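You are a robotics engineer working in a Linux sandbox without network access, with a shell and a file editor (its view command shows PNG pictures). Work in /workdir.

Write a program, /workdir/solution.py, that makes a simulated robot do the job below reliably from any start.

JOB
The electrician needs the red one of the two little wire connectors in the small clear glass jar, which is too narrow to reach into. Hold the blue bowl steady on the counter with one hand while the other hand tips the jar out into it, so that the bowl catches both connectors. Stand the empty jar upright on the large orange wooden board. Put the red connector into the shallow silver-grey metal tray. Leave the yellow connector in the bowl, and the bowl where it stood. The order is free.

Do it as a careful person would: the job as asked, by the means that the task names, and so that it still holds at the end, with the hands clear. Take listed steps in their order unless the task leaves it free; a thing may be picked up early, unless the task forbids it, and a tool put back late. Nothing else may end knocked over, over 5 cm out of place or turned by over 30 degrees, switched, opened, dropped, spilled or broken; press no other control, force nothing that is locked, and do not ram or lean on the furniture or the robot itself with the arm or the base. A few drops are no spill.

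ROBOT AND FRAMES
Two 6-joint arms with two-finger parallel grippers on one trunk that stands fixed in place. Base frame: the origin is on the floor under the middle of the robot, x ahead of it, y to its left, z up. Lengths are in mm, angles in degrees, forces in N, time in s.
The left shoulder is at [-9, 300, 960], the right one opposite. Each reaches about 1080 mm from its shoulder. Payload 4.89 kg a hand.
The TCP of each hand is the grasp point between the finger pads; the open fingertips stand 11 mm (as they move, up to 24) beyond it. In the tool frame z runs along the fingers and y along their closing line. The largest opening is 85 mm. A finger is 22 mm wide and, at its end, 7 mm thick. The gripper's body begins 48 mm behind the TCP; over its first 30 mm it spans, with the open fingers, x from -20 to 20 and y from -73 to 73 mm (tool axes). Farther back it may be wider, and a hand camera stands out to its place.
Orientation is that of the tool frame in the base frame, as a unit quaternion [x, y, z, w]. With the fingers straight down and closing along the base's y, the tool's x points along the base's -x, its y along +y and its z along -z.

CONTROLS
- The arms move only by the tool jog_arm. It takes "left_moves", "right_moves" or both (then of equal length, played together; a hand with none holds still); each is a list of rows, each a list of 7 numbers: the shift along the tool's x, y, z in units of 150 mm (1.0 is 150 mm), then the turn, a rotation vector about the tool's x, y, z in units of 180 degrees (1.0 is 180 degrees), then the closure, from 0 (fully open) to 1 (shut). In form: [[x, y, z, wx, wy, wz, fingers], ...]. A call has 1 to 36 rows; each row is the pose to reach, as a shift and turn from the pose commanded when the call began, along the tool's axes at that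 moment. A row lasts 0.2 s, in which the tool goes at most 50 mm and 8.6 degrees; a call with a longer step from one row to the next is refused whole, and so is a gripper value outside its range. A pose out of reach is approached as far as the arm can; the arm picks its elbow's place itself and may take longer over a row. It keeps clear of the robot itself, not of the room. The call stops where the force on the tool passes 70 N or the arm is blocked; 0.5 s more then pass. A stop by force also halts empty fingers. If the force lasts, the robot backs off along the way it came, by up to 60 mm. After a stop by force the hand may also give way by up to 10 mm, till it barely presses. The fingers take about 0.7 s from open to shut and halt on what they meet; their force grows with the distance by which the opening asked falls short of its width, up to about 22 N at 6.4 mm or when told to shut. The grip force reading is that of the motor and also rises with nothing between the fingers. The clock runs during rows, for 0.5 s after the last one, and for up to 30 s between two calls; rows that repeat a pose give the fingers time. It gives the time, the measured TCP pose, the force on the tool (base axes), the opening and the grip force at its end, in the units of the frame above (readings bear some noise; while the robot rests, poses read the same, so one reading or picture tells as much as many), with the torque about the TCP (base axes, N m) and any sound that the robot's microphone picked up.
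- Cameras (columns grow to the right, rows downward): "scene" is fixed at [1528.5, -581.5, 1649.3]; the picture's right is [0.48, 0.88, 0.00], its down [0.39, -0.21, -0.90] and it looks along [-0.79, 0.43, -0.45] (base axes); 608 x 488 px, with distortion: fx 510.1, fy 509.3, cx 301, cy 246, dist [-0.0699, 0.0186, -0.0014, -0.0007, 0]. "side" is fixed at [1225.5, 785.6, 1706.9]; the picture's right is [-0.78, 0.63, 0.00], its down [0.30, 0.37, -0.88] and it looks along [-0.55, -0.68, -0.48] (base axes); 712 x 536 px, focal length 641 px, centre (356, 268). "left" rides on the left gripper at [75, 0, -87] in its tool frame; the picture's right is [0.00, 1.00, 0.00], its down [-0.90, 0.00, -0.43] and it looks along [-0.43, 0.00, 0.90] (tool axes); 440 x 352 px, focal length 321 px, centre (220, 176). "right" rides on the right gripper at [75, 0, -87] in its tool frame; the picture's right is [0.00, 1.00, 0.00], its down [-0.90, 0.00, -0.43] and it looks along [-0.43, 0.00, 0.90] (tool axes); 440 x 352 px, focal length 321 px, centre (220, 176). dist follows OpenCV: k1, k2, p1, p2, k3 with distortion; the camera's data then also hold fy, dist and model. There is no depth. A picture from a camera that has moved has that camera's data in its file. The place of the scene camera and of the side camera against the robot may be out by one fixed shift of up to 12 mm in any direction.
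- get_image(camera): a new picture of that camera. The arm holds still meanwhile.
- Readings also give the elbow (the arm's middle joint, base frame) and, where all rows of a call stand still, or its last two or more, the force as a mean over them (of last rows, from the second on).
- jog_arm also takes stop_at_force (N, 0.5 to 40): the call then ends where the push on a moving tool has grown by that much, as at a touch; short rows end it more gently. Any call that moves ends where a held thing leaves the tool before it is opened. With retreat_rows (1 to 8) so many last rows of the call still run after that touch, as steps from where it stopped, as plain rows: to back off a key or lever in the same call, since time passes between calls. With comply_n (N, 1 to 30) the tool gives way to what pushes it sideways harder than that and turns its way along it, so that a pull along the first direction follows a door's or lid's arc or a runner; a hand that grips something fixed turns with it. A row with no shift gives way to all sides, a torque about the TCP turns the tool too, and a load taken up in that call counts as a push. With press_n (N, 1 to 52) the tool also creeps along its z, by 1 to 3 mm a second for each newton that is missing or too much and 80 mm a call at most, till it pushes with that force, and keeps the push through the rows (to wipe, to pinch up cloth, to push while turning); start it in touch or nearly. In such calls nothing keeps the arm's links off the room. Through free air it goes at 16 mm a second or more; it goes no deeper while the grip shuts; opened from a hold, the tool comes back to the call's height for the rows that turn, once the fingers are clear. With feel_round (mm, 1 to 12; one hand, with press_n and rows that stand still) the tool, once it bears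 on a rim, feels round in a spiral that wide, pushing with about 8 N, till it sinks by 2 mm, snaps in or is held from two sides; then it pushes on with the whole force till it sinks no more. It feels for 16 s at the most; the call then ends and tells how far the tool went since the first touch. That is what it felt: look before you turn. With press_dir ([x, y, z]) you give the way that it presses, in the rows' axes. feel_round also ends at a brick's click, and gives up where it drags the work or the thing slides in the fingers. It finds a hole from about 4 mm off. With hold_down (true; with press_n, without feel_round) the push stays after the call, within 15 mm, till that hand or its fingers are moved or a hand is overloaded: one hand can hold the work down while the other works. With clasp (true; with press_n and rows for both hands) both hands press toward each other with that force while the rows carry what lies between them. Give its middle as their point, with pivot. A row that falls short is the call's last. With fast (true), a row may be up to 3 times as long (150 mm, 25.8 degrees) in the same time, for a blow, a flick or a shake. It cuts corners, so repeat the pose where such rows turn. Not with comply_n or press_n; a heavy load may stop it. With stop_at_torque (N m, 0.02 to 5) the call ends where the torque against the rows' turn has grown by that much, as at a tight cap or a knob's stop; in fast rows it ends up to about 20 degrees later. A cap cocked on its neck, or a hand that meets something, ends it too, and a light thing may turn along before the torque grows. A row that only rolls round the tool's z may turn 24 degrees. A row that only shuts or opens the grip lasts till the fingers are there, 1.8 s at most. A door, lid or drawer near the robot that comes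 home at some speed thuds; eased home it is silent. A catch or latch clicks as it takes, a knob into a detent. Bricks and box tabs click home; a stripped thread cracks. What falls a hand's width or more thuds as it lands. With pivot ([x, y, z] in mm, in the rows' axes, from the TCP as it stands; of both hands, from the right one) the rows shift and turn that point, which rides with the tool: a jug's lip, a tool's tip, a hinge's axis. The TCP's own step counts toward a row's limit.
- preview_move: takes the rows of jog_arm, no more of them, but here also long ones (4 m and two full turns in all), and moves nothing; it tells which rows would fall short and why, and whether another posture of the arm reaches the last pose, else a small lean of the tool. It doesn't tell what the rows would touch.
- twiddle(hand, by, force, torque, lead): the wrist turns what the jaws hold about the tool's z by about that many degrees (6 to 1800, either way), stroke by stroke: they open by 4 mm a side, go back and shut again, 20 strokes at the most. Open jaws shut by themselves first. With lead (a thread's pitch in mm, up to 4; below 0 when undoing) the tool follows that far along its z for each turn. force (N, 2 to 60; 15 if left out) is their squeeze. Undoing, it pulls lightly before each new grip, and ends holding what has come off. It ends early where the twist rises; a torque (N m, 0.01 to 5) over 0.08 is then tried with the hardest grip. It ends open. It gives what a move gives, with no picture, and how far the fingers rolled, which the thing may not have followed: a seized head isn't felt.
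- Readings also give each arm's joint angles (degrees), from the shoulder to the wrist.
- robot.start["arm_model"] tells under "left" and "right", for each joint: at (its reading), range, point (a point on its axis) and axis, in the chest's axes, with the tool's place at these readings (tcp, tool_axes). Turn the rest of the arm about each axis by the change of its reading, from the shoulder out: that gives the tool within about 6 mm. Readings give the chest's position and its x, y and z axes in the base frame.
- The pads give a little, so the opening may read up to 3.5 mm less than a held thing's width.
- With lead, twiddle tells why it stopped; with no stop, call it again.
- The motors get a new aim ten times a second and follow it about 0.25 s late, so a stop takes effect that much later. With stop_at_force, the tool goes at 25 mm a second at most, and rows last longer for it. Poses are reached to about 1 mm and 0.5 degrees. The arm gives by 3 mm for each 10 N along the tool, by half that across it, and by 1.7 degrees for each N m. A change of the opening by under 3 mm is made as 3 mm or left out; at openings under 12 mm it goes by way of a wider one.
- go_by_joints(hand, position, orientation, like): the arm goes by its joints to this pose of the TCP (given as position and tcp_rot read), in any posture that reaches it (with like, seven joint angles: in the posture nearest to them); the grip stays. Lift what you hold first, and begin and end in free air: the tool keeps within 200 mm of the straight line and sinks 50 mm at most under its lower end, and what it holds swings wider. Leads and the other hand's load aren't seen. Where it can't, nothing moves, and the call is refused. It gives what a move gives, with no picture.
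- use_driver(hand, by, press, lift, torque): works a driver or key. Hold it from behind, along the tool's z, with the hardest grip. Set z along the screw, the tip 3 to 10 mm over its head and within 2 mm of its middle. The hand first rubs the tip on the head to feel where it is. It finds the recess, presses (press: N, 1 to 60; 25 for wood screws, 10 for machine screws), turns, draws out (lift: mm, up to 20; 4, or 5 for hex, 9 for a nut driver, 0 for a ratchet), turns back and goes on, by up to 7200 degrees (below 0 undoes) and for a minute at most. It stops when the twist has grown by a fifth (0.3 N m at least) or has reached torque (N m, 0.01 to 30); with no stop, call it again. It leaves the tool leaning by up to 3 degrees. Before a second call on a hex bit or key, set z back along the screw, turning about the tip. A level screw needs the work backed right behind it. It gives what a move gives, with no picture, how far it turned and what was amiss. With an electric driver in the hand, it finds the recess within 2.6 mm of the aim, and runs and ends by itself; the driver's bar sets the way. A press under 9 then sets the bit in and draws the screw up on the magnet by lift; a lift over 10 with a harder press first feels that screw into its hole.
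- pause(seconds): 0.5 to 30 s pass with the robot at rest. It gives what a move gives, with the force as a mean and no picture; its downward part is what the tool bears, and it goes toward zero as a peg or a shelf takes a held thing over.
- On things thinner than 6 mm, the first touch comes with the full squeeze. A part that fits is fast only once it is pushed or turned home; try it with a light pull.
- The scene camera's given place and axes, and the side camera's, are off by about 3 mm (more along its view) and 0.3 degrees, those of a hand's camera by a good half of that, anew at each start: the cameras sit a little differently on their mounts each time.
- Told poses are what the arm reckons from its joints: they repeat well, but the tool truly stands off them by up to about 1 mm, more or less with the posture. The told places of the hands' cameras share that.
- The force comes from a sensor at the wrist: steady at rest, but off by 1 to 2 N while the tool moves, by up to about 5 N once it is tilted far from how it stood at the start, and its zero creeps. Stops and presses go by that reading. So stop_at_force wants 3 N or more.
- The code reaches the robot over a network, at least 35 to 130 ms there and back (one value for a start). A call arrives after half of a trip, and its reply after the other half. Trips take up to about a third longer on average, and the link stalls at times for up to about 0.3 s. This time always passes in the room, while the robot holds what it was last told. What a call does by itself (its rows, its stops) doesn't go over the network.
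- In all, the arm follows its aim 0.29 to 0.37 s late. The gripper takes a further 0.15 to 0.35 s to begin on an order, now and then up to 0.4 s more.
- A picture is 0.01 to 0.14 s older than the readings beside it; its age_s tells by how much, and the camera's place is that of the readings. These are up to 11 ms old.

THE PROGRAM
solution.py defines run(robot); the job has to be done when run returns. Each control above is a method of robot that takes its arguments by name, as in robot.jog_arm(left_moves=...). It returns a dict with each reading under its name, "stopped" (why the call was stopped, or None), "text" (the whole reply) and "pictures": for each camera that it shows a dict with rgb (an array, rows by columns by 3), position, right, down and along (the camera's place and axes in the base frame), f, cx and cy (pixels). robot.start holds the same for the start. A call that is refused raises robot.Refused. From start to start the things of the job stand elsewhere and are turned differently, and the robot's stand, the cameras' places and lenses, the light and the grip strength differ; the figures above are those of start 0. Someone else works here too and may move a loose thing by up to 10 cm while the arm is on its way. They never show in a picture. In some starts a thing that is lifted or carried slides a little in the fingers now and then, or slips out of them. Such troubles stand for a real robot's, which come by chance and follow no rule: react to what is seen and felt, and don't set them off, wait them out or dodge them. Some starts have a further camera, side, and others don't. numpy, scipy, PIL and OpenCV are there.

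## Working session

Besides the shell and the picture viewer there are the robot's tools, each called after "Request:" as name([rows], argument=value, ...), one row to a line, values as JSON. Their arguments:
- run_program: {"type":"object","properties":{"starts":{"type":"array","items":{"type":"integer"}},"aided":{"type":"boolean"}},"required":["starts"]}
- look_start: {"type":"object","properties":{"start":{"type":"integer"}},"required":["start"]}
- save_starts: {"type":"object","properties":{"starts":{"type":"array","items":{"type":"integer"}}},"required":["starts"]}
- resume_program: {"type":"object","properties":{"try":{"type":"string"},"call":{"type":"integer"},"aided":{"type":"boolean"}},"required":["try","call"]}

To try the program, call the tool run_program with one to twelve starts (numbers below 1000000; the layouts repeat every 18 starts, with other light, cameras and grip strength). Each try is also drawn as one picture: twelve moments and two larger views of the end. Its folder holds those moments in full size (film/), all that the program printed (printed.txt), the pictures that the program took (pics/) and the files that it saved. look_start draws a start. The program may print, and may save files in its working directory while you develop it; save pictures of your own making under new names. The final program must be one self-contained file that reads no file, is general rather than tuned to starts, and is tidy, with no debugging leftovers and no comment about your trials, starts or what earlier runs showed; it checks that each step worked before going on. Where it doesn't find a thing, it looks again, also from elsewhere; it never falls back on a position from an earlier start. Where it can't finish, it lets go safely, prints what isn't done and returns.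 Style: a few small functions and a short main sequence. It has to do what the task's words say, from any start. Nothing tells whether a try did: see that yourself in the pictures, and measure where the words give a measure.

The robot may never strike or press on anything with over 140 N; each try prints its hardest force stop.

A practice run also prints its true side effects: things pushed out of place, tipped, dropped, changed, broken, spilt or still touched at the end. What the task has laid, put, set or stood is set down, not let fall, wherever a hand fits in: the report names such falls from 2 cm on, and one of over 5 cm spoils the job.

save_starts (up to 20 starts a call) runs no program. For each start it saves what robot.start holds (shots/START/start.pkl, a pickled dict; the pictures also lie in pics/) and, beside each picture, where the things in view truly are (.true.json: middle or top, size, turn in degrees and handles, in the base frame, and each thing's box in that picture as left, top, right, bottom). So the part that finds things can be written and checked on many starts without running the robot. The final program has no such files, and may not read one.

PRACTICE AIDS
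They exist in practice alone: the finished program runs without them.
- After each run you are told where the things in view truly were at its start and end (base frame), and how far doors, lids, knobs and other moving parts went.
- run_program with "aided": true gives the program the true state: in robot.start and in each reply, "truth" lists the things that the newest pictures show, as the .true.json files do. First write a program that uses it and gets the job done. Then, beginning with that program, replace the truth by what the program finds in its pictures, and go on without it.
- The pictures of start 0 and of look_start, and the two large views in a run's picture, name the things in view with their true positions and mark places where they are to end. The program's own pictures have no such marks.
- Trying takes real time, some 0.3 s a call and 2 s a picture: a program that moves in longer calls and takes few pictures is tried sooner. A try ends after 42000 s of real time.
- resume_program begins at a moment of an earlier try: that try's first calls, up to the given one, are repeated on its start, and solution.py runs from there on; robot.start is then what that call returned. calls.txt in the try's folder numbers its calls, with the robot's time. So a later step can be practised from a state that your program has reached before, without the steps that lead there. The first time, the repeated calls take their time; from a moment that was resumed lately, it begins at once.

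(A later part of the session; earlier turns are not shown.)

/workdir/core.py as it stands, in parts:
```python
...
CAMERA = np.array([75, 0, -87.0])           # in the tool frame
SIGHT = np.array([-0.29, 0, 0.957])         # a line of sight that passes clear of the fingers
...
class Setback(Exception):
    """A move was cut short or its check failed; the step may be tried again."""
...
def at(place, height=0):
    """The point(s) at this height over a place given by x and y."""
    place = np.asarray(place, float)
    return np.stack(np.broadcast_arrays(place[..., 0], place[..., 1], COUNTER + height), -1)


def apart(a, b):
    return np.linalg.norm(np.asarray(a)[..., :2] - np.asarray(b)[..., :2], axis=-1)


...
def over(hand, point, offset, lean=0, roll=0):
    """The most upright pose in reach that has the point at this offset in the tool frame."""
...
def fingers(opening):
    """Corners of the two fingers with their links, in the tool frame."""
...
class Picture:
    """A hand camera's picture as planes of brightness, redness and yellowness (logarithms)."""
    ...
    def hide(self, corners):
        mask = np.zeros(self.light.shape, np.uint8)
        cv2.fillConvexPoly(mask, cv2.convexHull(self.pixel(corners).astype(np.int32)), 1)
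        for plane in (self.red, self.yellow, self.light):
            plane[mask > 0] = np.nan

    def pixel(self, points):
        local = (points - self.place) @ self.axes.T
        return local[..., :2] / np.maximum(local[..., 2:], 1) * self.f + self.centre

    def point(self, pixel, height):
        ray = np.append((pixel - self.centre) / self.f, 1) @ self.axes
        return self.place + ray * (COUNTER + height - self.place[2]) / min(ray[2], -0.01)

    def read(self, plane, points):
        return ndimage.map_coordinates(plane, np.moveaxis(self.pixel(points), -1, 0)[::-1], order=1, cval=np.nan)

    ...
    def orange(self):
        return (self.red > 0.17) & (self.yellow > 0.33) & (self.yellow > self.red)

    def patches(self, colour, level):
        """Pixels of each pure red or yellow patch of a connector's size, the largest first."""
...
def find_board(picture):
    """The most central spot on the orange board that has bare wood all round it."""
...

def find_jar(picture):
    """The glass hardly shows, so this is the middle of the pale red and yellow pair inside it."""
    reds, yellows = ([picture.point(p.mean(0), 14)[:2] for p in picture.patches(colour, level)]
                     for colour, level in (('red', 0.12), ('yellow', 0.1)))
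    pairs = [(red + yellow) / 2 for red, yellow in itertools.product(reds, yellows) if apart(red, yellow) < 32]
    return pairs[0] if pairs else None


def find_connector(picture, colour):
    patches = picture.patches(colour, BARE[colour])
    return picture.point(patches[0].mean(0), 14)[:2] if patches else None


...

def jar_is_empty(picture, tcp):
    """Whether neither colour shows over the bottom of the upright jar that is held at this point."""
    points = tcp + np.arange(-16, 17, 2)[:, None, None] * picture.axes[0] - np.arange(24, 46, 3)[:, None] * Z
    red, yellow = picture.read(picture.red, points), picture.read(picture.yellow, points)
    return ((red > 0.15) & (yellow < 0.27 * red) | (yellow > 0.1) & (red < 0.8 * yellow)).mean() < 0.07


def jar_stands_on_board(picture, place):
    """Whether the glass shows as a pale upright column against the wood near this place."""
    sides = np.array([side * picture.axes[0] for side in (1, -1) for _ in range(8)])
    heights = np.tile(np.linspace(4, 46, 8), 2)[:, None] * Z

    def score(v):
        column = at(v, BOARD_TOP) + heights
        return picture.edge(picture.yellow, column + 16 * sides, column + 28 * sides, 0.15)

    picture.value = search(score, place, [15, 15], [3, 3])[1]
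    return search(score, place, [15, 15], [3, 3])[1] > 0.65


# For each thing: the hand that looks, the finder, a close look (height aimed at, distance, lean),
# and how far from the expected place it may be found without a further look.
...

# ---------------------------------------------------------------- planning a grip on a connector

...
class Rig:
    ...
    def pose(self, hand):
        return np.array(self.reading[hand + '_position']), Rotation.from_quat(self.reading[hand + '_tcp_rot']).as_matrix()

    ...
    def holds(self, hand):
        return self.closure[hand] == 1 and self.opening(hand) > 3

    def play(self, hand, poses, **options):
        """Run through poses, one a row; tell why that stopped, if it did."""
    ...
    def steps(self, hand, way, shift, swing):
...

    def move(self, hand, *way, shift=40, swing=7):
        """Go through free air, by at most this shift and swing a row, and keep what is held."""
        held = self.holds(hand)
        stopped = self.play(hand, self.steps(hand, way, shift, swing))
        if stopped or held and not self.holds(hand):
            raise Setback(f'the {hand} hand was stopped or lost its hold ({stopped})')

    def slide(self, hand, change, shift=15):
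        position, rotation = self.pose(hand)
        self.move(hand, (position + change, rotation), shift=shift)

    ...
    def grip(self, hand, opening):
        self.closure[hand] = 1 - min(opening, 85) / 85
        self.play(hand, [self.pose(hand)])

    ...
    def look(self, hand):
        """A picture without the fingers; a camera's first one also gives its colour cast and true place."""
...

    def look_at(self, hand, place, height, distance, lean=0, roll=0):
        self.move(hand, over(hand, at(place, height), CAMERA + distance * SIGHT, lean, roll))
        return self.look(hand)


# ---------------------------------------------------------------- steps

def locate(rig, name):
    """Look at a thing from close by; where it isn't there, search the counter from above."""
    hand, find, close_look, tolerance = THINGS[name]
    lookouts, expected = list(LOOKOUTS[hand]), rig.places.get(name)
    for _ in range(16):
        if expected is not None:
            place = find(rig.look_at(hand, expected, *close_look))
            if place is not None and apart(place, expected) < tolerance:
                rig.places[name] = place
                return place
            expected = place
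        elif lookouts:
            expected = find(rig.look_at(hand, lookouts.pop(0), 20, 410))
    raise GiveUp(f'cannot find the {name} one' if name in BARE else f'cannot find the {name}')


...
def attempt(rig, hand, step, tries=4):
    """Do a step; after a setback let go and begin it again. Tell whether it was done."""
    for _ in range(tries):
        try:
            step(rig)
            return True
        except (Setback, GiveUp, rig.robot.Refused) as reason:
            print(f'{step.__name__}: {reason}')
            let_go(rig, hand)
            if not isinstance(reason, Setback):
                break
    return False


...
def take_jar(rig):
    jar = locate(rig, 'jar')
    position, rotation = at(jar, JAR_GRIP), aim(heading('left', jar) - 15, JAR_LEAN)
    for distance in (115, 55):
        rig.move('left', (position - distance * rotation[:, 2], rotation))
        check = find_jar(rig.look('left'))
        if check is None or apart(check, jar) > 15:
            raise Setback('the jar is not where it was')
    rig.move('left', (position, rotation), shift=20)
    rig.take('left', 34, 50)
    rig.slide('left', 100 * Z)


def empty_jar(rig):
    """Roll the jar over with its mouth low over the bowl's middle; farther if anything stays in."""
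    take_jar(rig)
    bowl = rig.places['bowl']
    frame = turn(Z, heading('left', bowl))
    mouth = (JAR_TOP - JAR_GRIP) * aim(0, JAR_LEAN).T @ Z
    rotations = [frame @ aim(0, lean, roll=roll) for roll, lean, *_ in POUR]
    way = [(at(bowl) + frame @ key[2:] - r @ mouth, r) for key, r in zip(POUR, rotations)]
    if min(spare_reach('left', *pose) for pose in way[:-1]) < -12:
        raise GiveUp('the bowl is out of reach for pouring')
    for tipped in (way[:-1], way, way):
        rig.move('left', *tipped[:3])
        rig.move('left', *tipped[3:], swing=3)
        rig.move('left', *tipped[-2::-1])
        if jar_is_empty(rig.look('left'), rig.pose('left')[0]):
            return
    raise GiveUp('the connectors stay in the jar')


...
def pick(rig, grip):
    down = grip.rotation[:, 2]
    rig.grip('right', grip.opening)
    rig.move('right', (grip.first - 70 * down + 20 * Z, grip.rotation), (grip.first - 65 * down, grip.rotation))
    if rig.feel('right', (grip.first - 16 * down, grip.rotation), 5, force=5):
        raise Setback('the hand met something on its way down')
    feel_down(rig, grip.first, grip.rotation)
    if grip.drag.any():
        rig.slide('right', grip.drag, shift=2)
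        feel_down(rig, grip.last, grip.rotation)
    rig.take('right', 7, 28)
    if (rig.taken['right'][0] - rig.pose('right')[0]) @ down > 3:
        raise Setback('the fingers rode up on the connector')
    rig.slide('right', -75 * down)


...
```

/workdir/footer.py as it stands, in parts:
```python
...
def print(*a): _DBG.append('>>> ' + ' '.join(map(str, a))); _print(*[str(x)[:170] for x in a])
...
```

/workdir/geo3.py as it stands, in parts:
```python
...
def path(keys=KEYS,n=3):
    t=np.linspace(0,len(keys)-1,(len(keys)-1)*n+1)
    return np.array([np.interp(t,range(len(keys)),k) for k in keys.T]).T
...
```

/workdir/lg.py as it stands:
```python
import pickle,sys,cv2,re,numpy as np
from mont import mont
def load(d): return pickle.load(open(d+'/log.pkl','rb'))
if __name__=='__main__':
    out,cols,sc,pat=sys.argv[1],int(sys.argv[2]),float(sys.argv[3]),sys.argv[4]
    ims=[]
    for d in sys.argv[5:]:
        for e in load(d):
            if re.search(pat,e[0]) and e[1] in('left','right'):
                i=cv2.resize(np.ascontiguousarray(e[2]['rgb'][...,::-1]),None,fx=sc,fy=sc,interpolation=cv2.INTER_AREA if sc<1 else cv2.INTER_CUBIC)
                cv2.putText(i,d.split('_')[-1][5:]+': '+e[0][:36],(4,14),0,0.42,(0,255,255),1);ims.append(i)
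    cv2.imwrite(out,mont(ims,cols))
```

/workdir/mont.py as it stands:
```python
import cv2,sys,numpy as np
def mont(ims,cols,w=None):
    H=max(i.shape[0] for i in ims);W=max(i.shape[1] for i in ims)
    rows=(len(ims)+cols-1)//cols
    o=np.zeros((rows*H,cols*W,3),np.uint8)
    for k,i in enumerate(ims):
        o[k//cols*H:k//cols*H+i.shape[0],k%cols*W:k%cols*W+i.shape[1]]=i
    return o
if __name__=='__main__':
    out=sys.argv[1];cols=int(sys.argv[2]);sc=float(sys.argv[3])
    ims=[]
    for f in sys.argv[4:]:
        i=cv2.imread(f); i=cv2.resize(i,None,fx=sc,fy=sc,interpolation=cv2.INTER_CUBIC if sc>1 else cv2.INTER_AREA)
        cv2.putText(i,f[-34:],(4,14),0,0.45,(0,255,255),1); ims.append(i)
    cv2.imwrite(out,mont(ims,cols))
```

View /workdir/v/m.png

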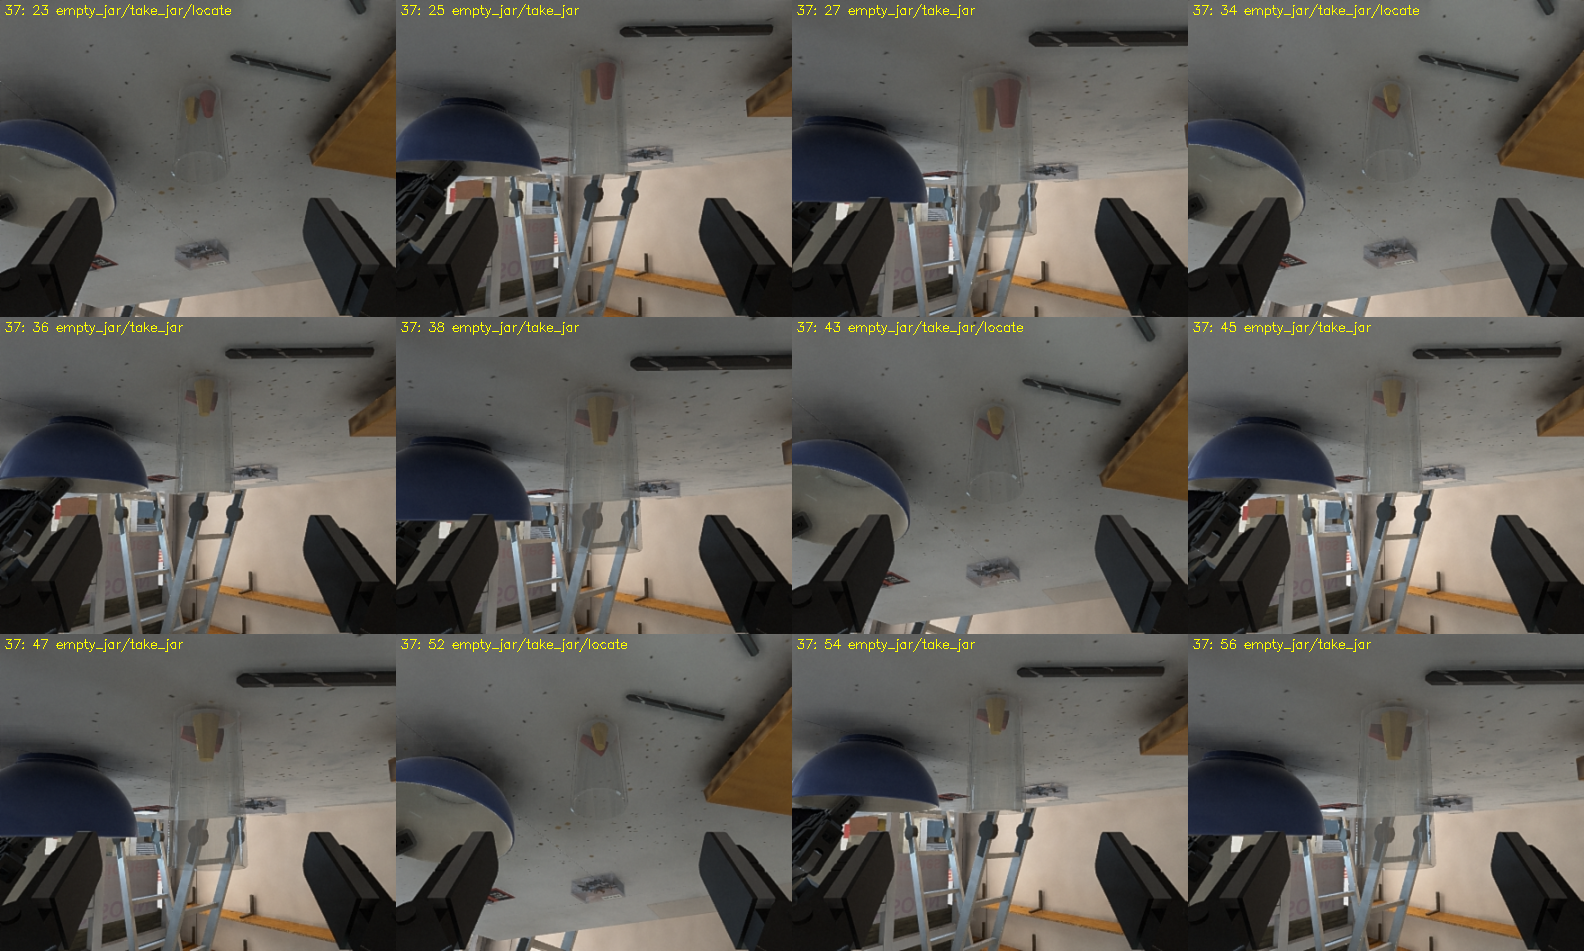

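```bash
cd /workdir && tail -9 runs/011_start34/calls.txt | cut -c1-250; ls runs/011_start34; cat > solution.py <<'EOF'
import numpy as np
def run(robot):
    print(robot.start['text'])
    print(robot.start.get('arm_model',{}).get('right') and [j['range'] for j in robot.start['arm_model']['right']['joints']] if 'arm_model' in robot.start and 'joints' in robot.start['arm_model']['right'] else '')
    print(robot.preview_move(right_moves=[[0,0,0.1,0,0,0,0.7],[0,0,0.3,0,0,0,0.7]])['text'])
EOF
```

```text
58 89.2 s get_image
59 94.5 s jog_arm
60 94.5 s get_image
61 97.6 s jog_arm
62 101.0 s jog_arm
63 101.9 s jog_arm
64 103.2 s jog_arm
65 105.0 s jog_arm
66 106.5 s jog_arm
calls.txt
dbg.txt
film
film.png
log.pkl
pics
printed.txt
solution.py
```

Request:
resume_program(try="011_start34", call=62)

```text
start 34: the program ran to its end; ended at 101 s after 1 calls; force stops 0; side effects: none; picture: runs/012_start34/film.png
truly, at the start (base frame, mm): cereal bowl middle [802.0, 28.0, 1094.0], turned -12.0 degrees; small jar middle [710.0, 200.0, 1103.0], turned -90.0 degrees; veneered shelf board middle [848.0, 505.0, 1084.0], turned -130.0 degrees; wire connector middle [710.0, 208.0, 1076.0], turned -90.0 degrees; drip tray middle [700.0, -425.0, 1071.0], turned 120.0 degrees; wire connector middle [710.0, 192.0, 1076.0], turned -90.0 degrees
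truly, at the end (base frame, mm): cereal bowl middle [805.0, 31.0, 1094.0], turned -15.0 degrees; small jar middle [883.0, 535.0, 1135.0], turned -54.0 degrees; veneered shelf board middle [848.0, 505.0, 1084.0], turned -130.0 degrees; wire connector middle [810.0, 23.0, 1074.0], turned -122.0 degrees; drip tray middle [700.0, -425.0, 1071.0], turned 120.0 degrees; wire connector middle [821.0, 47.0, 1074.0], turned 158.0 degrees; plywood offcut middle [846.0, 517.0, 1068.0], turned -132.0 degrees; steel pipe sleeve middle [961.0, 547.0, 1109.0], turned -90.0 degrees; screw case middle [1030.0, 50.0, 1074.0], turned -90.0 degrees; wall plug bag middle [783.0, 735.0, 1107.0], turned -130.0 degrees; drill bit middle [711.0, 275.0, 1063.0], turned -130.0 degrees; bit pack middle [1000.0, -200.0, 1065.0], turned -90.0 degrees; screw bag middle [639.0, 732.0, 1080.0], turned -125.0 degrees; drill bit middle [648.0, 323.0, 1063.0], turned -160.0 degrees; tool belt middle [964.0, 804.0, 1122.0], turned -132.0 degrees; first bar clamp release middle [726.0, 852.0, 1072.0], slid to -0.0 (shut 0.0, open 5.0)
truly, parts that move: first bar clamp release slides from 0 (shut) to 5 (open) mm: -0 at the start, -0 to -0 on the way, -0 at the end
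time: 101.0
left_position: [820.1, 525.8, 1269.9]
left_tcp_rot: [-0.069, 0.982, 0.013, 0.173]
left_contact_force: [-0.3, -0.2, 0.8]
left_wrist_torque: [0.03, -0.03, 0.01]
left_opening: 85.0
left_grasp_force: 0.0
left_joint angles: [-19.2, 29.4, 0.0, 40.6, 89.7, 86.3, -10.5]
left_elbow: [260.0, 482.2, 1329.9]
right_position: [797.2, 15.6, 1176.0]
right_tcp_rot: [0.947, 0.129, 0.181, -0.233]
right_contact_force: [0.2, 1.0, 0.7]
right_wrist_torque: [-0.2, 0.05, -0.06]
right_opening: 24.8
right_grasp_force: 0.1
right_joint angles: [15.0, 35.5, 0.0, 50.5, 111.8, 66.5, -175.2]
right_elbow: [297.1, -348.9, 1306.1]
right hand out of reach, approached as far as the arm can: row 14 (row 14: joint 6 at its end (1 is at the shoulder); short by 3.0 mm and 6.0 degrees)
right joints allow a turn about the tool's z of: [350.0, 0.0]
chest position: [-0.0, 0.1, 960.0]
chest axes: [[1.0, 0.0, 0.0], [0.0, 1.0, 0.0], [0.0, 0.0, 1.0]]

every row is in reach
```

```bash
cd /workdir && python3 - <<'EOF'
s=open('core.py').read()
old=s[s.index("def find_jar(picture):"):s.index("def find_connector(")]
new='''def behind_glass(picture):
    """Places of the pale red patches and of the pale yellow ones."""
    return ([picture.point(patch.mean(0), 14)[:2] for patch in picture.patches(colour, level)]
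            for colour, level in (('red', 0.12), ('yellow', 0.1)))


def find_jar(picture):
    """The glass hardly shows, so this is the middle of the pair of connectors inside it."""
    pairs = [(red + yellow) / 2 for red, yellow in itertools.product(*behind_glass(picture)) if apart(red, yellow) < 32]
    return pairs[0] if pairs else None


def jar_is_at(picture, place):
    """Whether the jar is still at this place; seen from the side, one connector may hide the other."""
    misses = [spot - place for spot in itertools.chain(*behind_glass(picture)) if apart(spot, place) < 35]
    return bool(misses) and abs(np.mean(misses, 0) @ picture.axes[0, :2]) < 16


'''
s=s.replace(old,new)
old=s[s.index("def jar_is_empty("):s.index("def jar_stands_on_board(")]
new='''def jar_is_empty(picture, tcp):
    """Whether neither colour shows over the bottom of the upright jar that is held at this point."""
    points = tcp + np.arange(-16, 17, 2)[:, None, None] * picture.axes[0] - np.arange(24, 52, 3)[:, None] * Z
    red, yellow = picture.read(picture.red, points), picture.read(picture.yellow, points)
    picture.value = ((red > 0.15) & (yellow < 0.27 * red) | (yellow > 0.1) & (red < 0.8 * yellow)).mean()
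    return ((red > 0.15) & (yellow < 0.27 * red) | (yellow > 0.1) & (red < 0.8 * yellow)).mean() < 0.06


'''
s=s.replace(old,new)
s=s.replace('''        check = find_jar(rig.look('left'))
        if check is None or apart(check, jar) > 15:
''','''        if not jar_is_at(rig.look('left'), jar):
''')
s=s.replace('''    rig.slide('left', 100 * Z)

''','''    rig.slide('left', 100 * Z)
    if jar_is_empty(rig.look('left'), rig.pose('left')[0]):
        raise Setback('no connectors show in the lifted jar')

''')
old=s[s.index("    def move(self, hand, *way"):s.index("    def slide(self")]
new='''    def move(self, hand, *way, shift=40, swing=7, slack=20):
        """Go through free air, by at most this shift and swing a row, and keep what is held."""
        held = self.holds(hand)
        stopped = self.play(hand, self.steps(hand, way, shift, swing))
        if stopped or held and not self.holds(hand):
            raise Setback(f'the {hand} hand was stopped or lost its hold ({stopped})')
        (position, rotation), (goal, goal_rotation) = self.pose(hand), way[-1]
        if np.linalg.norm(position - goal) + 100 * np.linalg.norm(rotation - goal_rotation) > slack:
            raise Setback(f'the {hand} hand fell short of its pose')

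'''
s=s.replace(old,new)
s=s.replace("self.move(hand, over(hand, at(place, height), CAMERA + distance * SIGHT, lean, roll))","self.move(hand, over(hand, at(place, height), CAMERA + distance * SIGHT, lean, roll), slack=np.inf)")
s=s.replace('''    rig.move('right', (grip.first - 70 * down + 20 * Z, grip.rotation), (grip.first - 65 * down, grip.rotation))
''','''    unwound = over('right', grip.first + 95 * Z, np.zeros(3))
    rig.move('right', unwound, (grip.first - 70 * down + 20 * Z, grip.rotation), (grip.first - 65 * down, grip.rotation))
''')
s=s.replace('''            if not isinstance(reason, Setback):
                break''','''            if isinstance(reason, GiveUp):
                break''')
s=s.replace("        rig.move('left', *tipped[:3])\n        rig.move('left', *tipped[3:], swing=3)\n","        rig.move('left', *tipped[:3], slack=35)\n        rig.move('left', *tipped[3:], swing=3, slack=np.inf)\n")
open('core.py','w').write(s)
EOF
cat core.py footer.py > solution.py; python3 -c "import solution"; python3 - <<'EOF'
import cv2,sys
sys.path.insert(0,'/workdir')
from mont import mont
import glob
ims=[]
for d in ('29','39'):
    i=cv2.imread(f'/workdir/runs/011_start{d}/film.png');print(i.shape)
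    h=i.shape[0];ims.append(i[int(h*0.58):])
cv2.imwrite('/workdir/v/m.png',cv2.resize(cv2.vconcat(ims),None,fx=.8,fy=.8,interpolation=cv2.INTER_AREA))
EOF
```

```text
(1000, 1280, 3)
(1000, 1280, 3)
```

View /workdir/v/m.png

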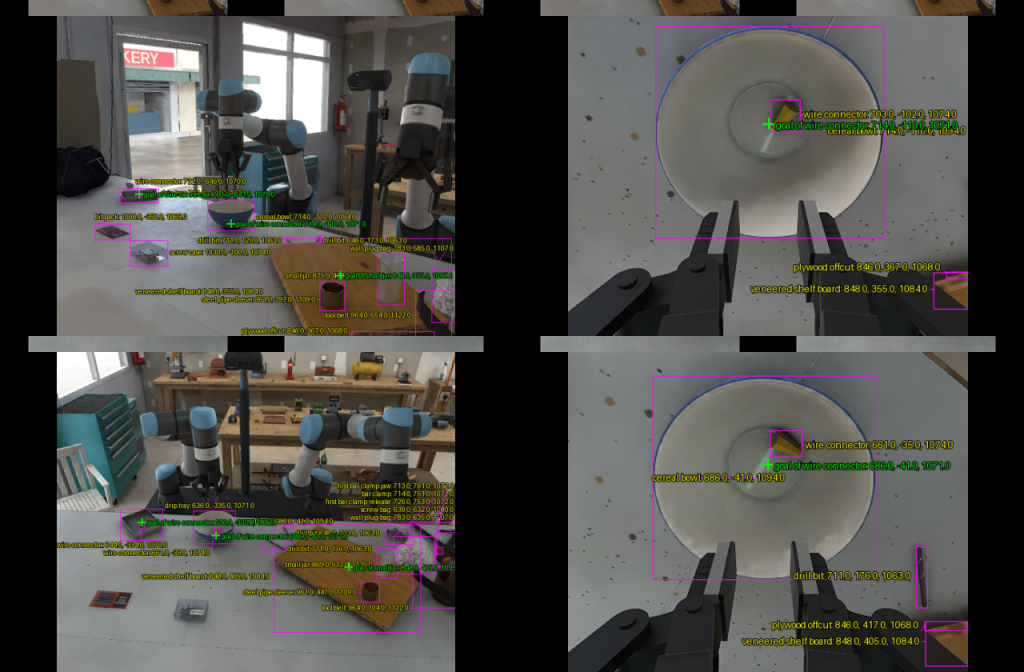

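```bash
cd /workdir && cat > t9.py <<'EOF'
import lg,cv2,numpy as np,sys
import core as C
from mont import mont
from scipy.spatial.transform import Rotation
from scipy import ndimage
ims=[]
for d in sys.argv[1:]:
    L=lg.load(d)
    e=[e for e in L if e[1]=='left'][0];cast=C.Picture(e[2]).cast
    for e in [e for e in L if 'stand_jar/locate' in e[0]][-1:]:
        p=C.Picture(e[2],cast)
        rot=Rotation.from_quat(e[4]['left_tcp_rot']).as_matrix()
        for f in C.fingers(e[4]['left_opening']):p.hide(np.array(e[4]['left_position'])+f@rot.T)
        s=C.find_board(p)
        b=[t for t in e[3] if 'board' in t['name']][0]
        print(d,s,np.round(s-b['centre'][:2]),b['size'],p.value)
        im=np.ascontiguousarray(e[2]['rgb'][...,::-1])
        wood=p.orange();w2=wood&(p.light>np.median(p.light[wood])-0.45)
        m=im.copy();m[wood]=(0,0,255);m[w2]=(0,255,0)
        for q,c in((s,(255,0,0)),(b['centre'][:2],(255,255,255))):
            for i in(im,m):cv2.circle(i,tuple(p.pixel(C.at(q,32)).astype(int)),4,c,-1)
        ims+=[im,m]
cv2.imwrite('v/m.png',cv2.resize(mont(ims,4),None,fx=.75,fy=.75,interpolation=cv2.INTER_AREA))
EOF
python3 t9.py runs/011_start{29,39,32,35}; grep -h find_board runs/011_start{29,39}/dbg.txt
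```

```text
runs/011_start29 [872.11261733 473.19118326] [ 24. 118.] [390.0, 250.0, 16.0] 70.76722405181653
runs/011_start39 [870.03441458 513.27667593] [ 22. 108.] [390.0, 250.0, 16.0] 71.21797525905943
runs/011_start32 [880.42630519 577.07404734] [32. 72.] [390.0, 250.0, 16.0] 76.4198926981712
runs/011_start35 [760.88588235 358.20470588] [13. 53.] [390.0, 250.0, 16.0] 76.83749084919418
   find_board  [782.94,277.34] val 88.00 0.0s
   find_board  [859.44,352.03] val 99.04 0.0s
   find_board  [872.92,472.2] val 68.82 0.0s
   find_board  [780.91,300.53] val 72.99 0.0s
   find_board  [859.01,395.64] val 113.14 0.0s
   find_board  [868.85,512.39] val 72.11 0.0s
```

View /workdir/v/m.png

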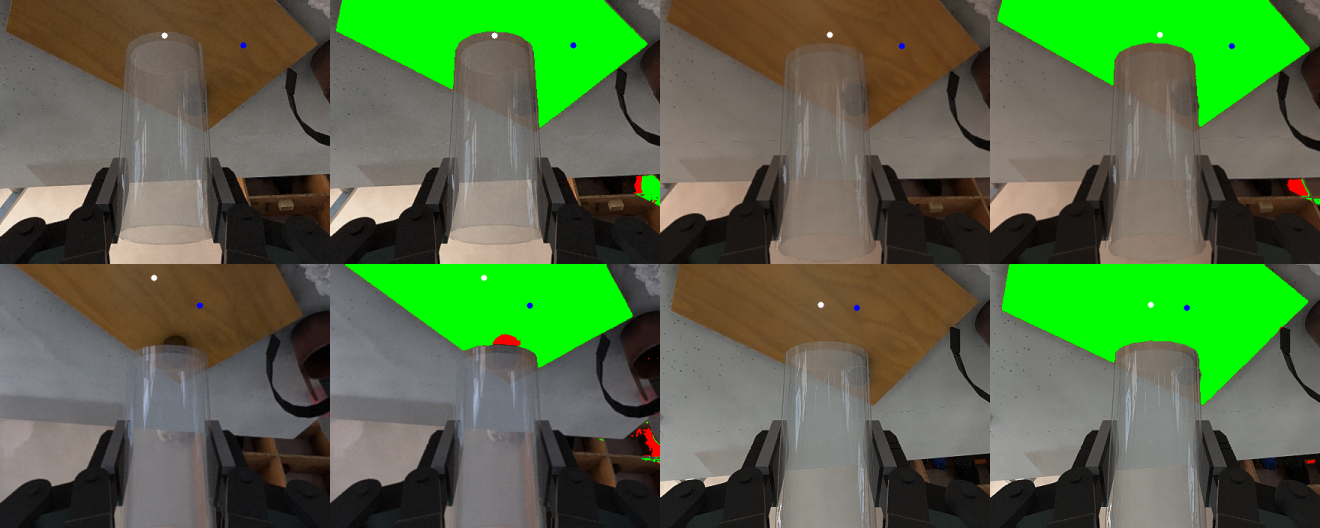

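```bash
cd /workdir && python3 - <<'EOF'
s=open('core.py').read()
old=s[s.index("    def look_at(self"):s.index("# ---------------------------------------------------------------- steps")]
new='''    def look_at(self, hand, place, height, distance, lean=0, aside=0, roll=0):
        offset = CAMERA + distance * SIGHT + aside * Y
        self.move(hand, over(hand, at(place, height), offset, lean, roll), slack=np.inf)
        return self.look(hand)


'''
s=s.replace(old,new)
old=s[s.index("# For each thing:"):s.index("# ---------------------------------------------------------------- planning")]
new='''# For each thing: the hand that looks, the finder, how far off the expected place it may be found without a
# further look, and that look (height aimed at, distance, lean, and a shift aside to see past the held jar).
THINGS = {'jar': ('left', find_jar, 45, (20, 260, 25)),
          'board': ('left', find_board, 70, (80, 380, 0, 160)),
          'bowl': ('right', find_bowl, 45, (20, 270)),
          'tray': ('right', find_tray, 45, (40, 270)),
          'red': ('right', lambda picture: find_connector(picture, 'red'), 60, (20, 240)),
          'yellow': ('right', lambda picture: find_connector(picture, 'yellow'), 60, (20, 240))}


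'''
s=s.replace(old,new)
s=s.replace("hand, find, close_look, tolerance = THINGS[name]","hand, find, tolerance, close_look = THINGS[name]")
open('core.py','w').write(s)
EOF
cat core.py footer.py > solution.py; python3 -c "import solution"
```

```text
(no output)
```

Request:
run_program(starts=[34,37,41,42,43,44,45,46], aided=true)

```text
start 34: the program ran to its end; ended at 247 s after 133 calls; force stops 0; side effects: none; picture: runs/013_start34/film.png
truly, at the start (base frame, mm): cereal bowl middle [802.0, 28.0, 1094.0], turned -12.0 degrees; small jar middle [710.0, 200.0, 1103.0], turned -90.0 degrees; veneered shelf board middle [848.0, 505.0, 1084.0], turned -130.0 degrees; wire connector middle [710.0, 208.0, 1076.0], turned -90.0 degrees; drip tray middle [700.0, -425.0, 1071.0], turned 120.0 degrees; wire connector middle [710.0, 192.0, 1076.0], turned -90.0 degrees
truly, at the end (base frame, mm): cereal bowl middle [806.0, 33.0, 1094.0], turned -15.0 degrees; small jar middle [867.0, 485.0, 1135.0], turned -52.0 degrees; veneered shelf board middle [848.0, 505.0, 1084.0], turned -130.0 degrees; wire connector middle [701.0, -425.0, 1070.0], turned 82.0 degrees; drip tray middle [700.0, -425.0, 1071.0], turned 120.0 degrees; wire connector middle [802.0, 50.0, 1074.0], turned -149.0 degrees; plywood offcut middle [846.0, 517.0, 1068.0], turned -132.0 degrees; steel pipe sleeve middle [961.0, 547.0, 1109.0], turned -90.0 degrees; screw case middle [1030.0, 50.0, 1074.0], turned -90.0 degrees; drill bit middle [648.0, 323.0, 1063.0], turned -160.0 degrees; drill bit middle [711.0, 275.0, 1063.0], turned -130.0 degrees; wall plug bag middle [783.0, 735.0, 1107.0], turned -130.0 degrees; bit pack middle [1000.0, -200.0, 1065.0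], turned -90.0 degrees; screw bag middle [639.0, 732.0, 1080.0], turned -125.0 degrees; tool belt middle [964.0, 804.0, 1122.0], turned -132.0 degrees; first bar clamp release middle [726.0, 852.0, 1072.0], slid to -0.0 (shut 0.0, open 5.0)
truly, parts that move: first bar clamp release slides from 0 (shut) to 5 (open) mm: -0 at the start, -0 to -0 on the way, -0 at the end
sort_connectors: the right hand fell short of its pose
sort_connectors: the fingers met something early
Done.

start 37: the program ran to its end; ended at 122 s after 72 calls; force stops 0; side effects: none; picture: runs/013_start37/film.png
truly, at the start (base frame, mm): cereal bowl middle [693.0, -67.0, 1094.0], turned -19.0 degrees; small jar middle [710.0, 100.0, 1103.0], turned -90.0 degrees; veneered shelf board middle [848.0, 405.0, 1084.0], turned -130.0 degrees; wire connector middle [710.0, 108.0, 1076.0], turned -90.0 degrees; drip tray middle [610.0, -365.0, 1071.0], turned 4.0 degrees; wire connector middle [710.0, 92.0, 1076.0], turned -90.0 degrees; drill bit middle [648.0, 223.0, 1063.0], turned -160.0 degrees
truly, at the end (base frame, mm): cereal bowl middle [696.0, -66.0, 1094.0], turned -22.0 degrees; small jar middle [844.0, 346.0, 1135.0], turned -55.0 degrees; veneered shelf board middle [848.0, 405.0, 1084.0], turned -130.0 degrees; wire connector middle [604.0, -364.0, 1070.0], turned 78.0 degrees; drip tray middle [610.0, -365.0, 1071.0], turned 4.0 degrees; wire connector middle [674.0, -77.0, 1074.0], turned 1.0 degrees; plywood offcut middle [846.0, 417.0, 1068.0], turned -132.0 degrees; steel pipe sleeve middle [961.0, 447.0, 1109.0], turned -90.0 degrees; drill bit middle [648.0, 223.0, 1063.0], turned -160.0 degrees; drill bit middle [711.0, 176.0,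 1063.0], turned -130.0 degrees; wall plug bag middle [783.0, 635.0, 1107.0], turned -130.0 degrees; screw case middle [1030.0, -50.0, 1074.0], turned -90.0 degrees; screw bag middle [639.0, 632.0, 1080.0], turned -125.0 degrees; bit pack middle [1000.0, -300.0, 1065.0], turned -90.0 degrees
truly, parts that move: first bar clamp release slides from 0 (shut) to 5 (open) mm: -0 at the start, -0 to -0 on the way, -0 at the end
Done.

start 41: the program ran to its end; ended at 210 s after 112 calls; force stops 0; side effects: none; picture: runs/013_start41/film.png
truly, at the start (base frame, mm): cereal bowl middle [760.0, -222.0, 1094.0], turned -4.0 degrees; small jar middle [610.0, 0.0, 1103.0], turned -90.0 degrees; veneered shelf board middle [748.0, 305.0, 1084.0], turned -130.0 degrees; wire connector middle [610.0, 8.0, 1076.0], turned -90.0 degrees; drip tray middle [595.0, -620.0, 1071.0], turned 140.0 degrees; wire connector middle [610.0, -8.0, 1076.0], turned -90.0 degrees; drill bit middle [548.0, 123.0, 1063.0], turned -160.0 degrees; drill bit middle [611.0, 75.0, 1063.0], turned -130.0 degrees
truly, at the end (base frame, mm): cereal bowl middle [763.0, -224.0, 1094.0], turned -5.0 degrees; small jar middle [746.0, 267.0, 1135.0], turned -50.0 degrees; veneered shelf board middle [748.0, 305.0, 1084.0], turned -130.0 degrees; wire connector middle [591.0, -619.0, 1070.0], turned 60.0 degrees; drip tray middle [595.0, -620.0, 1071.0], turned 140.0 degrees; wire connector middle [749.0, -230.0, 1074.0], turned 26.0 degrees; screw case middle [930.0, -150.0, 1074.0], turned -90.0 degrees; steel pipe sleeve middle [861.0, 347.0, 1109.0], turned -90.0 degrees; bit pack middle [900.0, -400.0, 1065.0], turned -90.0 degrees; drill bit middle [548.0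, 123.0, 1063.0], turned -160.0 degrees; drill bit middle [611.0, 75.0, 1063.0], turned -130.0 degrees; wall plug bag middle [683.0, 535.0, 1107.0], turned -130.0 degrees; screw bag middle [539.0, 532.0, 1080.0], turned -125.0 degrees; tool belt middle [864.0, 604.0, 1122.0], turned -132.0 degrees
truly, parts that move: first bar clamp jaw slides from -44 (shut) to 130 (open) mm: 0 at the start, 0 to 0 on the way, 0 at the end
Done.

start 42: the program ran to its end; ended at 128 s after 72 calls; force stops 0; side effects: none; picture: runs/013_start42/film.png
truly, at the start (base frame, mm): cereal bowl middle [773.0, -178.0, 1094.0], turned 45.0 degrees; small jar middle [710.0, 100.0, 1103.0], turned -90.0 degrees; veneered shelf board middle [848.0, 405.0, 1084.0], turned -130.0 degrees; wire connector middle [710.0, 108.0, 1076.0], turned -90.0 degrees; drip tray middle [685.0, -394.0, 1071.0], turned 161.0 degrees; wire connector middle [710.0, 92.0, 1076.0], turned -90.0 degrees; drill bit middle [648.0, 223.0, 1063.0], turned -160.0 degrees
truly, at the end (base frame, mm): cereal bowl middle [775.0, -177.0, 1094.0], turned 43.0 degrees; small jar middle [843.0, 349.0, 1135.0], turned -54.0 degrees; veneered shelf board middle [848.0, 405.0, 1084.0], turned -130.0 degrees; wire connector middle [681.0, -393.0, 1070.0], turned 38.0 degrees; drip tray middle [685.0, -394.0, 1071.0], turned 161.0 degrees; wire connector middle [756.0, -186.0, 1074.0], turned 91.0 degrees; plywood offcut middle [846.0, 417.0, 1068.0], turned -132.0 degrees; steel pipe sleeve middle [961.0, 447.0, 1109.0], turned -90.0 degrees; drill bit middle [648.0, 223.0, 1063.0], turned -160.0 degrees; drill bit middle [711.0, 175.0, 1063.0], turned -130.0 degrees; bit pack middle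 [1000.0, -300.0, 1065.0], turned -90.0 degrees; wall plug bag middle [783.0, 635.0, 1107.0], turned -130.0 degrees; screw case middle [1030.0, -50.0, 1074.0], turned -90.0 degrees; screw bag middle [639.0, 632.0, 1080.0], turned -125.0 degrees; first bar clamp release middle [726.0, 752.0, 1072.0], slid to -0.0 (shut 0.0, open 5.0)
truly, parts that move: first bar clamp release slides from 0 (shut) to 5 (open) mm: -0 at the start, -0 to -0 on the way, -0 at the end
Done.

start 43: the program ran to its end; ended at 222 s after 111 calls; force stops 0; side effects: none; picture: runs/013_start43/film.png
truly, at the start (base frame, mm): cereal bowl middle [644.0, 24.0, 1094.0], turned 130.0 degrees; small jar middle [710.0, 200.0, 1103.0], turned -90.0 degrees; veneered shelf board middle [848.0, 505.0, 1084.0], turned -130.0 degrees; wire connector middle [710.0, 208.0, 1076.0], turned -90.0 degrees; drip tray middle [804.0, -449.0, 1071.0], turned -106.0 degrees; wire connector middle [710.0, 192.0, 1076.0], turned -90.0 degrees
truly, at the end (base frame, mm): cereal bowl middle [640.0, 25.0, 1094.0], turned 126.0 degrees; small jar middle [874.0, 478.0, 1135.0], turned -63.0 degrees; veneered shelf board middle [848.0, 505.0, 1084.0], turned -130.0 degrees; wire connector middle [810.0, -452.0, 1070.0], turned -104.0 degrees; drip tray middle [804.0, -449.0, 1071.0], turned -106.0 degrees; wire connector middle [629.0, 30.0, 1074.0], turned 129.0 degrees; plywood offcut middle [846.0, 517.0, 1068.0], turned -132.0 degrees; steel pipe sleeve middle [961.0, 547.0, 1109.0], turned -90.0 degrees; drill bit middle [648.0, 323.0, 1063.0], turned -160.0 degrees; drill bit middle [711.0, 275.0, 1063.0], turned -130.0 degrees; wall plug bag middle [783.0, 735.0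, 1107.0], turned -130.0 degrees; screw bag middle [639.0, 732.0, 1080.0], turned -125.0 degrees; screw case middle [1030.0, 50.0, 1074.0], turned -90.0 degrees; tool belt middle [964.0, 804.0, 1122.0], turned -132.0 degrees; first bar clamp release middle [726.0, 852.0, 1072.0], slid to -0.0 (shut 0.0, open 5.0)
truly, parts that move: first bar clamp release slides from 0 (shut) to 5 (open) mm: -0 at the start, -0 to -0 on the way, -0 at the end; far first counter drawer slides from 0 (shut) to 300 (open) mm: 0 at the start, 0 to 0 on the way, 0 at the end
Done.

start 44: the program ran to its end; ended at 184 s after 97 calls; force stops 0; side effects: none; picture: runs/013_start44/film.png
truly, at the start (base frame, mm): cereal bowl middle [698.0, -124.0, 1094.0], turned -174.0 degrees; small jar middle [660.0, 50.0, 1103.0], turned -90.0 degrees; veneered shelf board middle [798.0, 355.0, 1084.0], turned -130.0 degrees; wire connector middle [660.0, 58.0, 1076.0], turned -90.0 degrees; drip tray middle [637.0, -608.0, 1071.0], turned -134.0 degrees; wire connector middle [660.0, 42.0, 1076.0], turned -90.0 degrees; drill bit middle [598.0, 173.0, 1063.0], turned -160.0 degrees; drill bit middle [661.0, 125.0, 1063.0], turned -130.0 degrees
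truly, at the end (base frame, mm): cereal bowl middle [698.0, -123.0, 1094.0], turned -179.0 degrees; small jar middle [793.0, 300.0, 1135.0], turned -53.0 degrees; veneered shelf board middle [798.0, 355.0, 1084.0], turned -130.0 degrees; wire connector middle [640.0, -612.0, 1070.0], turned -124.0 degrees; drip tray middle [637.0, -608.0, 1071.0], turned -134.0 degrees; wire connector middle [676.0, -119.0, 1074.0], turned -176.0 degrees; plywood offcut middle [796.0, 367.0, 1068.0], turned -132.0 degrees; steel pipe sleeve middle [911.0, 397.0, 1109.0], turned -90.0 degrees; drill bit middle [598.0, 173.0, 1063.0], turned -160.0 degrees; drill bit middle [661.0, 125.0, 1063.0], turned -130.0 degrees; screw case middle [980.0, -100.0, 1074.0], turned -90.0 degrees; wall plug bag middle [733.0, 585.0, 1107.0], turned -130.0 degrees; screw bag middle [589.0, 582.0, 1080.0], turned -125.0 degrees; bit pack middle [950.0, -350.0, 1065.0], turned -90.0 degrees; first bar clamp release middle [676.0, 702.0, 1072.0], slid to -0.0 (shut 0.0, open 5.0); tool belt middle [914.0, 654.0, 1122.0], turned -132.0 degrees
truly, parts that move: first bar clamp release slides from 0 (shut) to 5 (open) mm: -0 at the start, -0 to -0 on the way, -0 at the end
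Done.

start 45: the program ran to its end; ended at 131 s after 75 calls; force stops 0; side effects: none; picture: runs/013_start45/film.png
truly, at the start (base frame, mm): cereal bowl middle [707.0, -115.0, 1094.0], turned 155.0 degrees; small jar middle [710.0, 50.0, 1103.0], turned -90.0 degrees; veneered shelf board middle [848.0, 355.0, 1084.0], turned -130.0 degrees; wire connector middle [710.0, 58.0, 1076.0], turned -90.0 degrees; drip tray middle [799.0, -374.0, 1071.0], turned 29.0 degrees; wire connector middle [710.0, 42.0, 1076.0], turned -90.0 degrees
truly, at the end (base frame, mm): cereal bowl middle [710.0, -114.0, 1094.0], turned 152.0 degrees; small jar middle [841.0, 307.0, 1135.0], turned -53.0 degrees; veneered shelf board middle [848.0, 355.0, 1084.0], turned -130.0 degrees; wire connector middle [795.0, -374.0, 1070.0], turned 110.0 degrees; drip tray middle [799.0, -374.0, 1071.0], turned 29.0 degrees; wire connector middle [685.0, -128.0, 1074.0], turned 82.0 degrees; plywood offcut middle [846.0, 367.0, 1068.0], turned -132.0 degrees; steel pipe sleeve middle [961.0, 397.0, 1109.0], turned -90.0 degrees; drill bit middle [648.0, 173.0, 1063.0], turned -160.0 degrees; drill bit middle [711.0, 125.0, 1063.0], turned -130.0 degrees; wall plug bag middle [783.0, 585.0, 1107.0], turned -130.0 degrees; screw case middle [1030.0, -100.0, 1074.0], turned -90.0 degrees; screw bag middle [639.0, 582.0, 1080.0], turned -125.0 degrees; bit pack middle [1000.0, -350.0, 1065.0], turned -90.0 degrees
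Done.

start 46: the program ran to its end; ended at 184 s after 97 calls; force stops 0; side effects: none; picture: runs/013_start46/film.png
truly, at the start (base frame, mm): cereal bowl middle [685.0, -224.0, 1094.0], turned -149.0 degrees; small jar middle [710.0, 0.0, 1103.0], turned -90.0 degrees; veneered shelf board middle [848.0, 305.0, 1084.0], turned -130.0 degrees; wire connector middle [710.0, 8.0, 1076.0], turned -90.0 degrees; drip tray middle [738.0, -668.0, 1071.0], turned -16.0 degrees; wire connector middle [710.0, -8.0, 1076.0], turned -90.0 degrees; drill bit middle [648.0, 123.0, 1063.0], turned -160.0 degrees
truly, at the end (base frame, mm): cereal bowl middle [689.0, -219.0, 1094.0], turned -150.0 degrees; small jar middle [839.0, 263.0, 1135.0], turned -51.0 degrees; veneered shelf board middle [848.0, 305.0, 1084.0], turned -130.0 degrees; wire connector middle [736.0, -670.0, 1070.0], turned -164.0 degrees; drip tray middle [738.0, -668.0, 1071.0], turned -16.0 degrees; wire connector middle [696.0, -206.0, 1074.0], turned 1.0 degrees; plywood offcut middle [846.0, 317.0, 1068.0], turned -132.0 degrees; steel pipe sleeve middle [961.0, 347.0, 1109.0], turned -90.0 degrees; drill bit middle [648.0, 123.0, 1063.0], turned -160.0 degrees; drill bit middle [711.0, 75.0, 1063.0], turned -130.0 degrees; wall plug bag middle [783.0, 535.0, 1107.0], turned -130.0 degrees; screw bag middle [639.0, 532.0, 1080.0], turned -125.0 degrees; screw case middle [1030.0, -150.0, 1074.0], turned -90.0 degrees; bit pack middle [1000.0, -400.0, 1065.0], turned -90.0 degrees; first bar clamp release middle [726.0, 652.0, 1072.0], slid to -0.0 (shut 0.0, open 5.0); tool belt middle [964.0, 604.0, 1122.0], turned -132.0 degrees
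truly, parts that move: first bar clamp release slides from 0 (shut) to 5 (open) mm: -0 at the start, -0 to -0 on the way, -0 at the end
Done.
```

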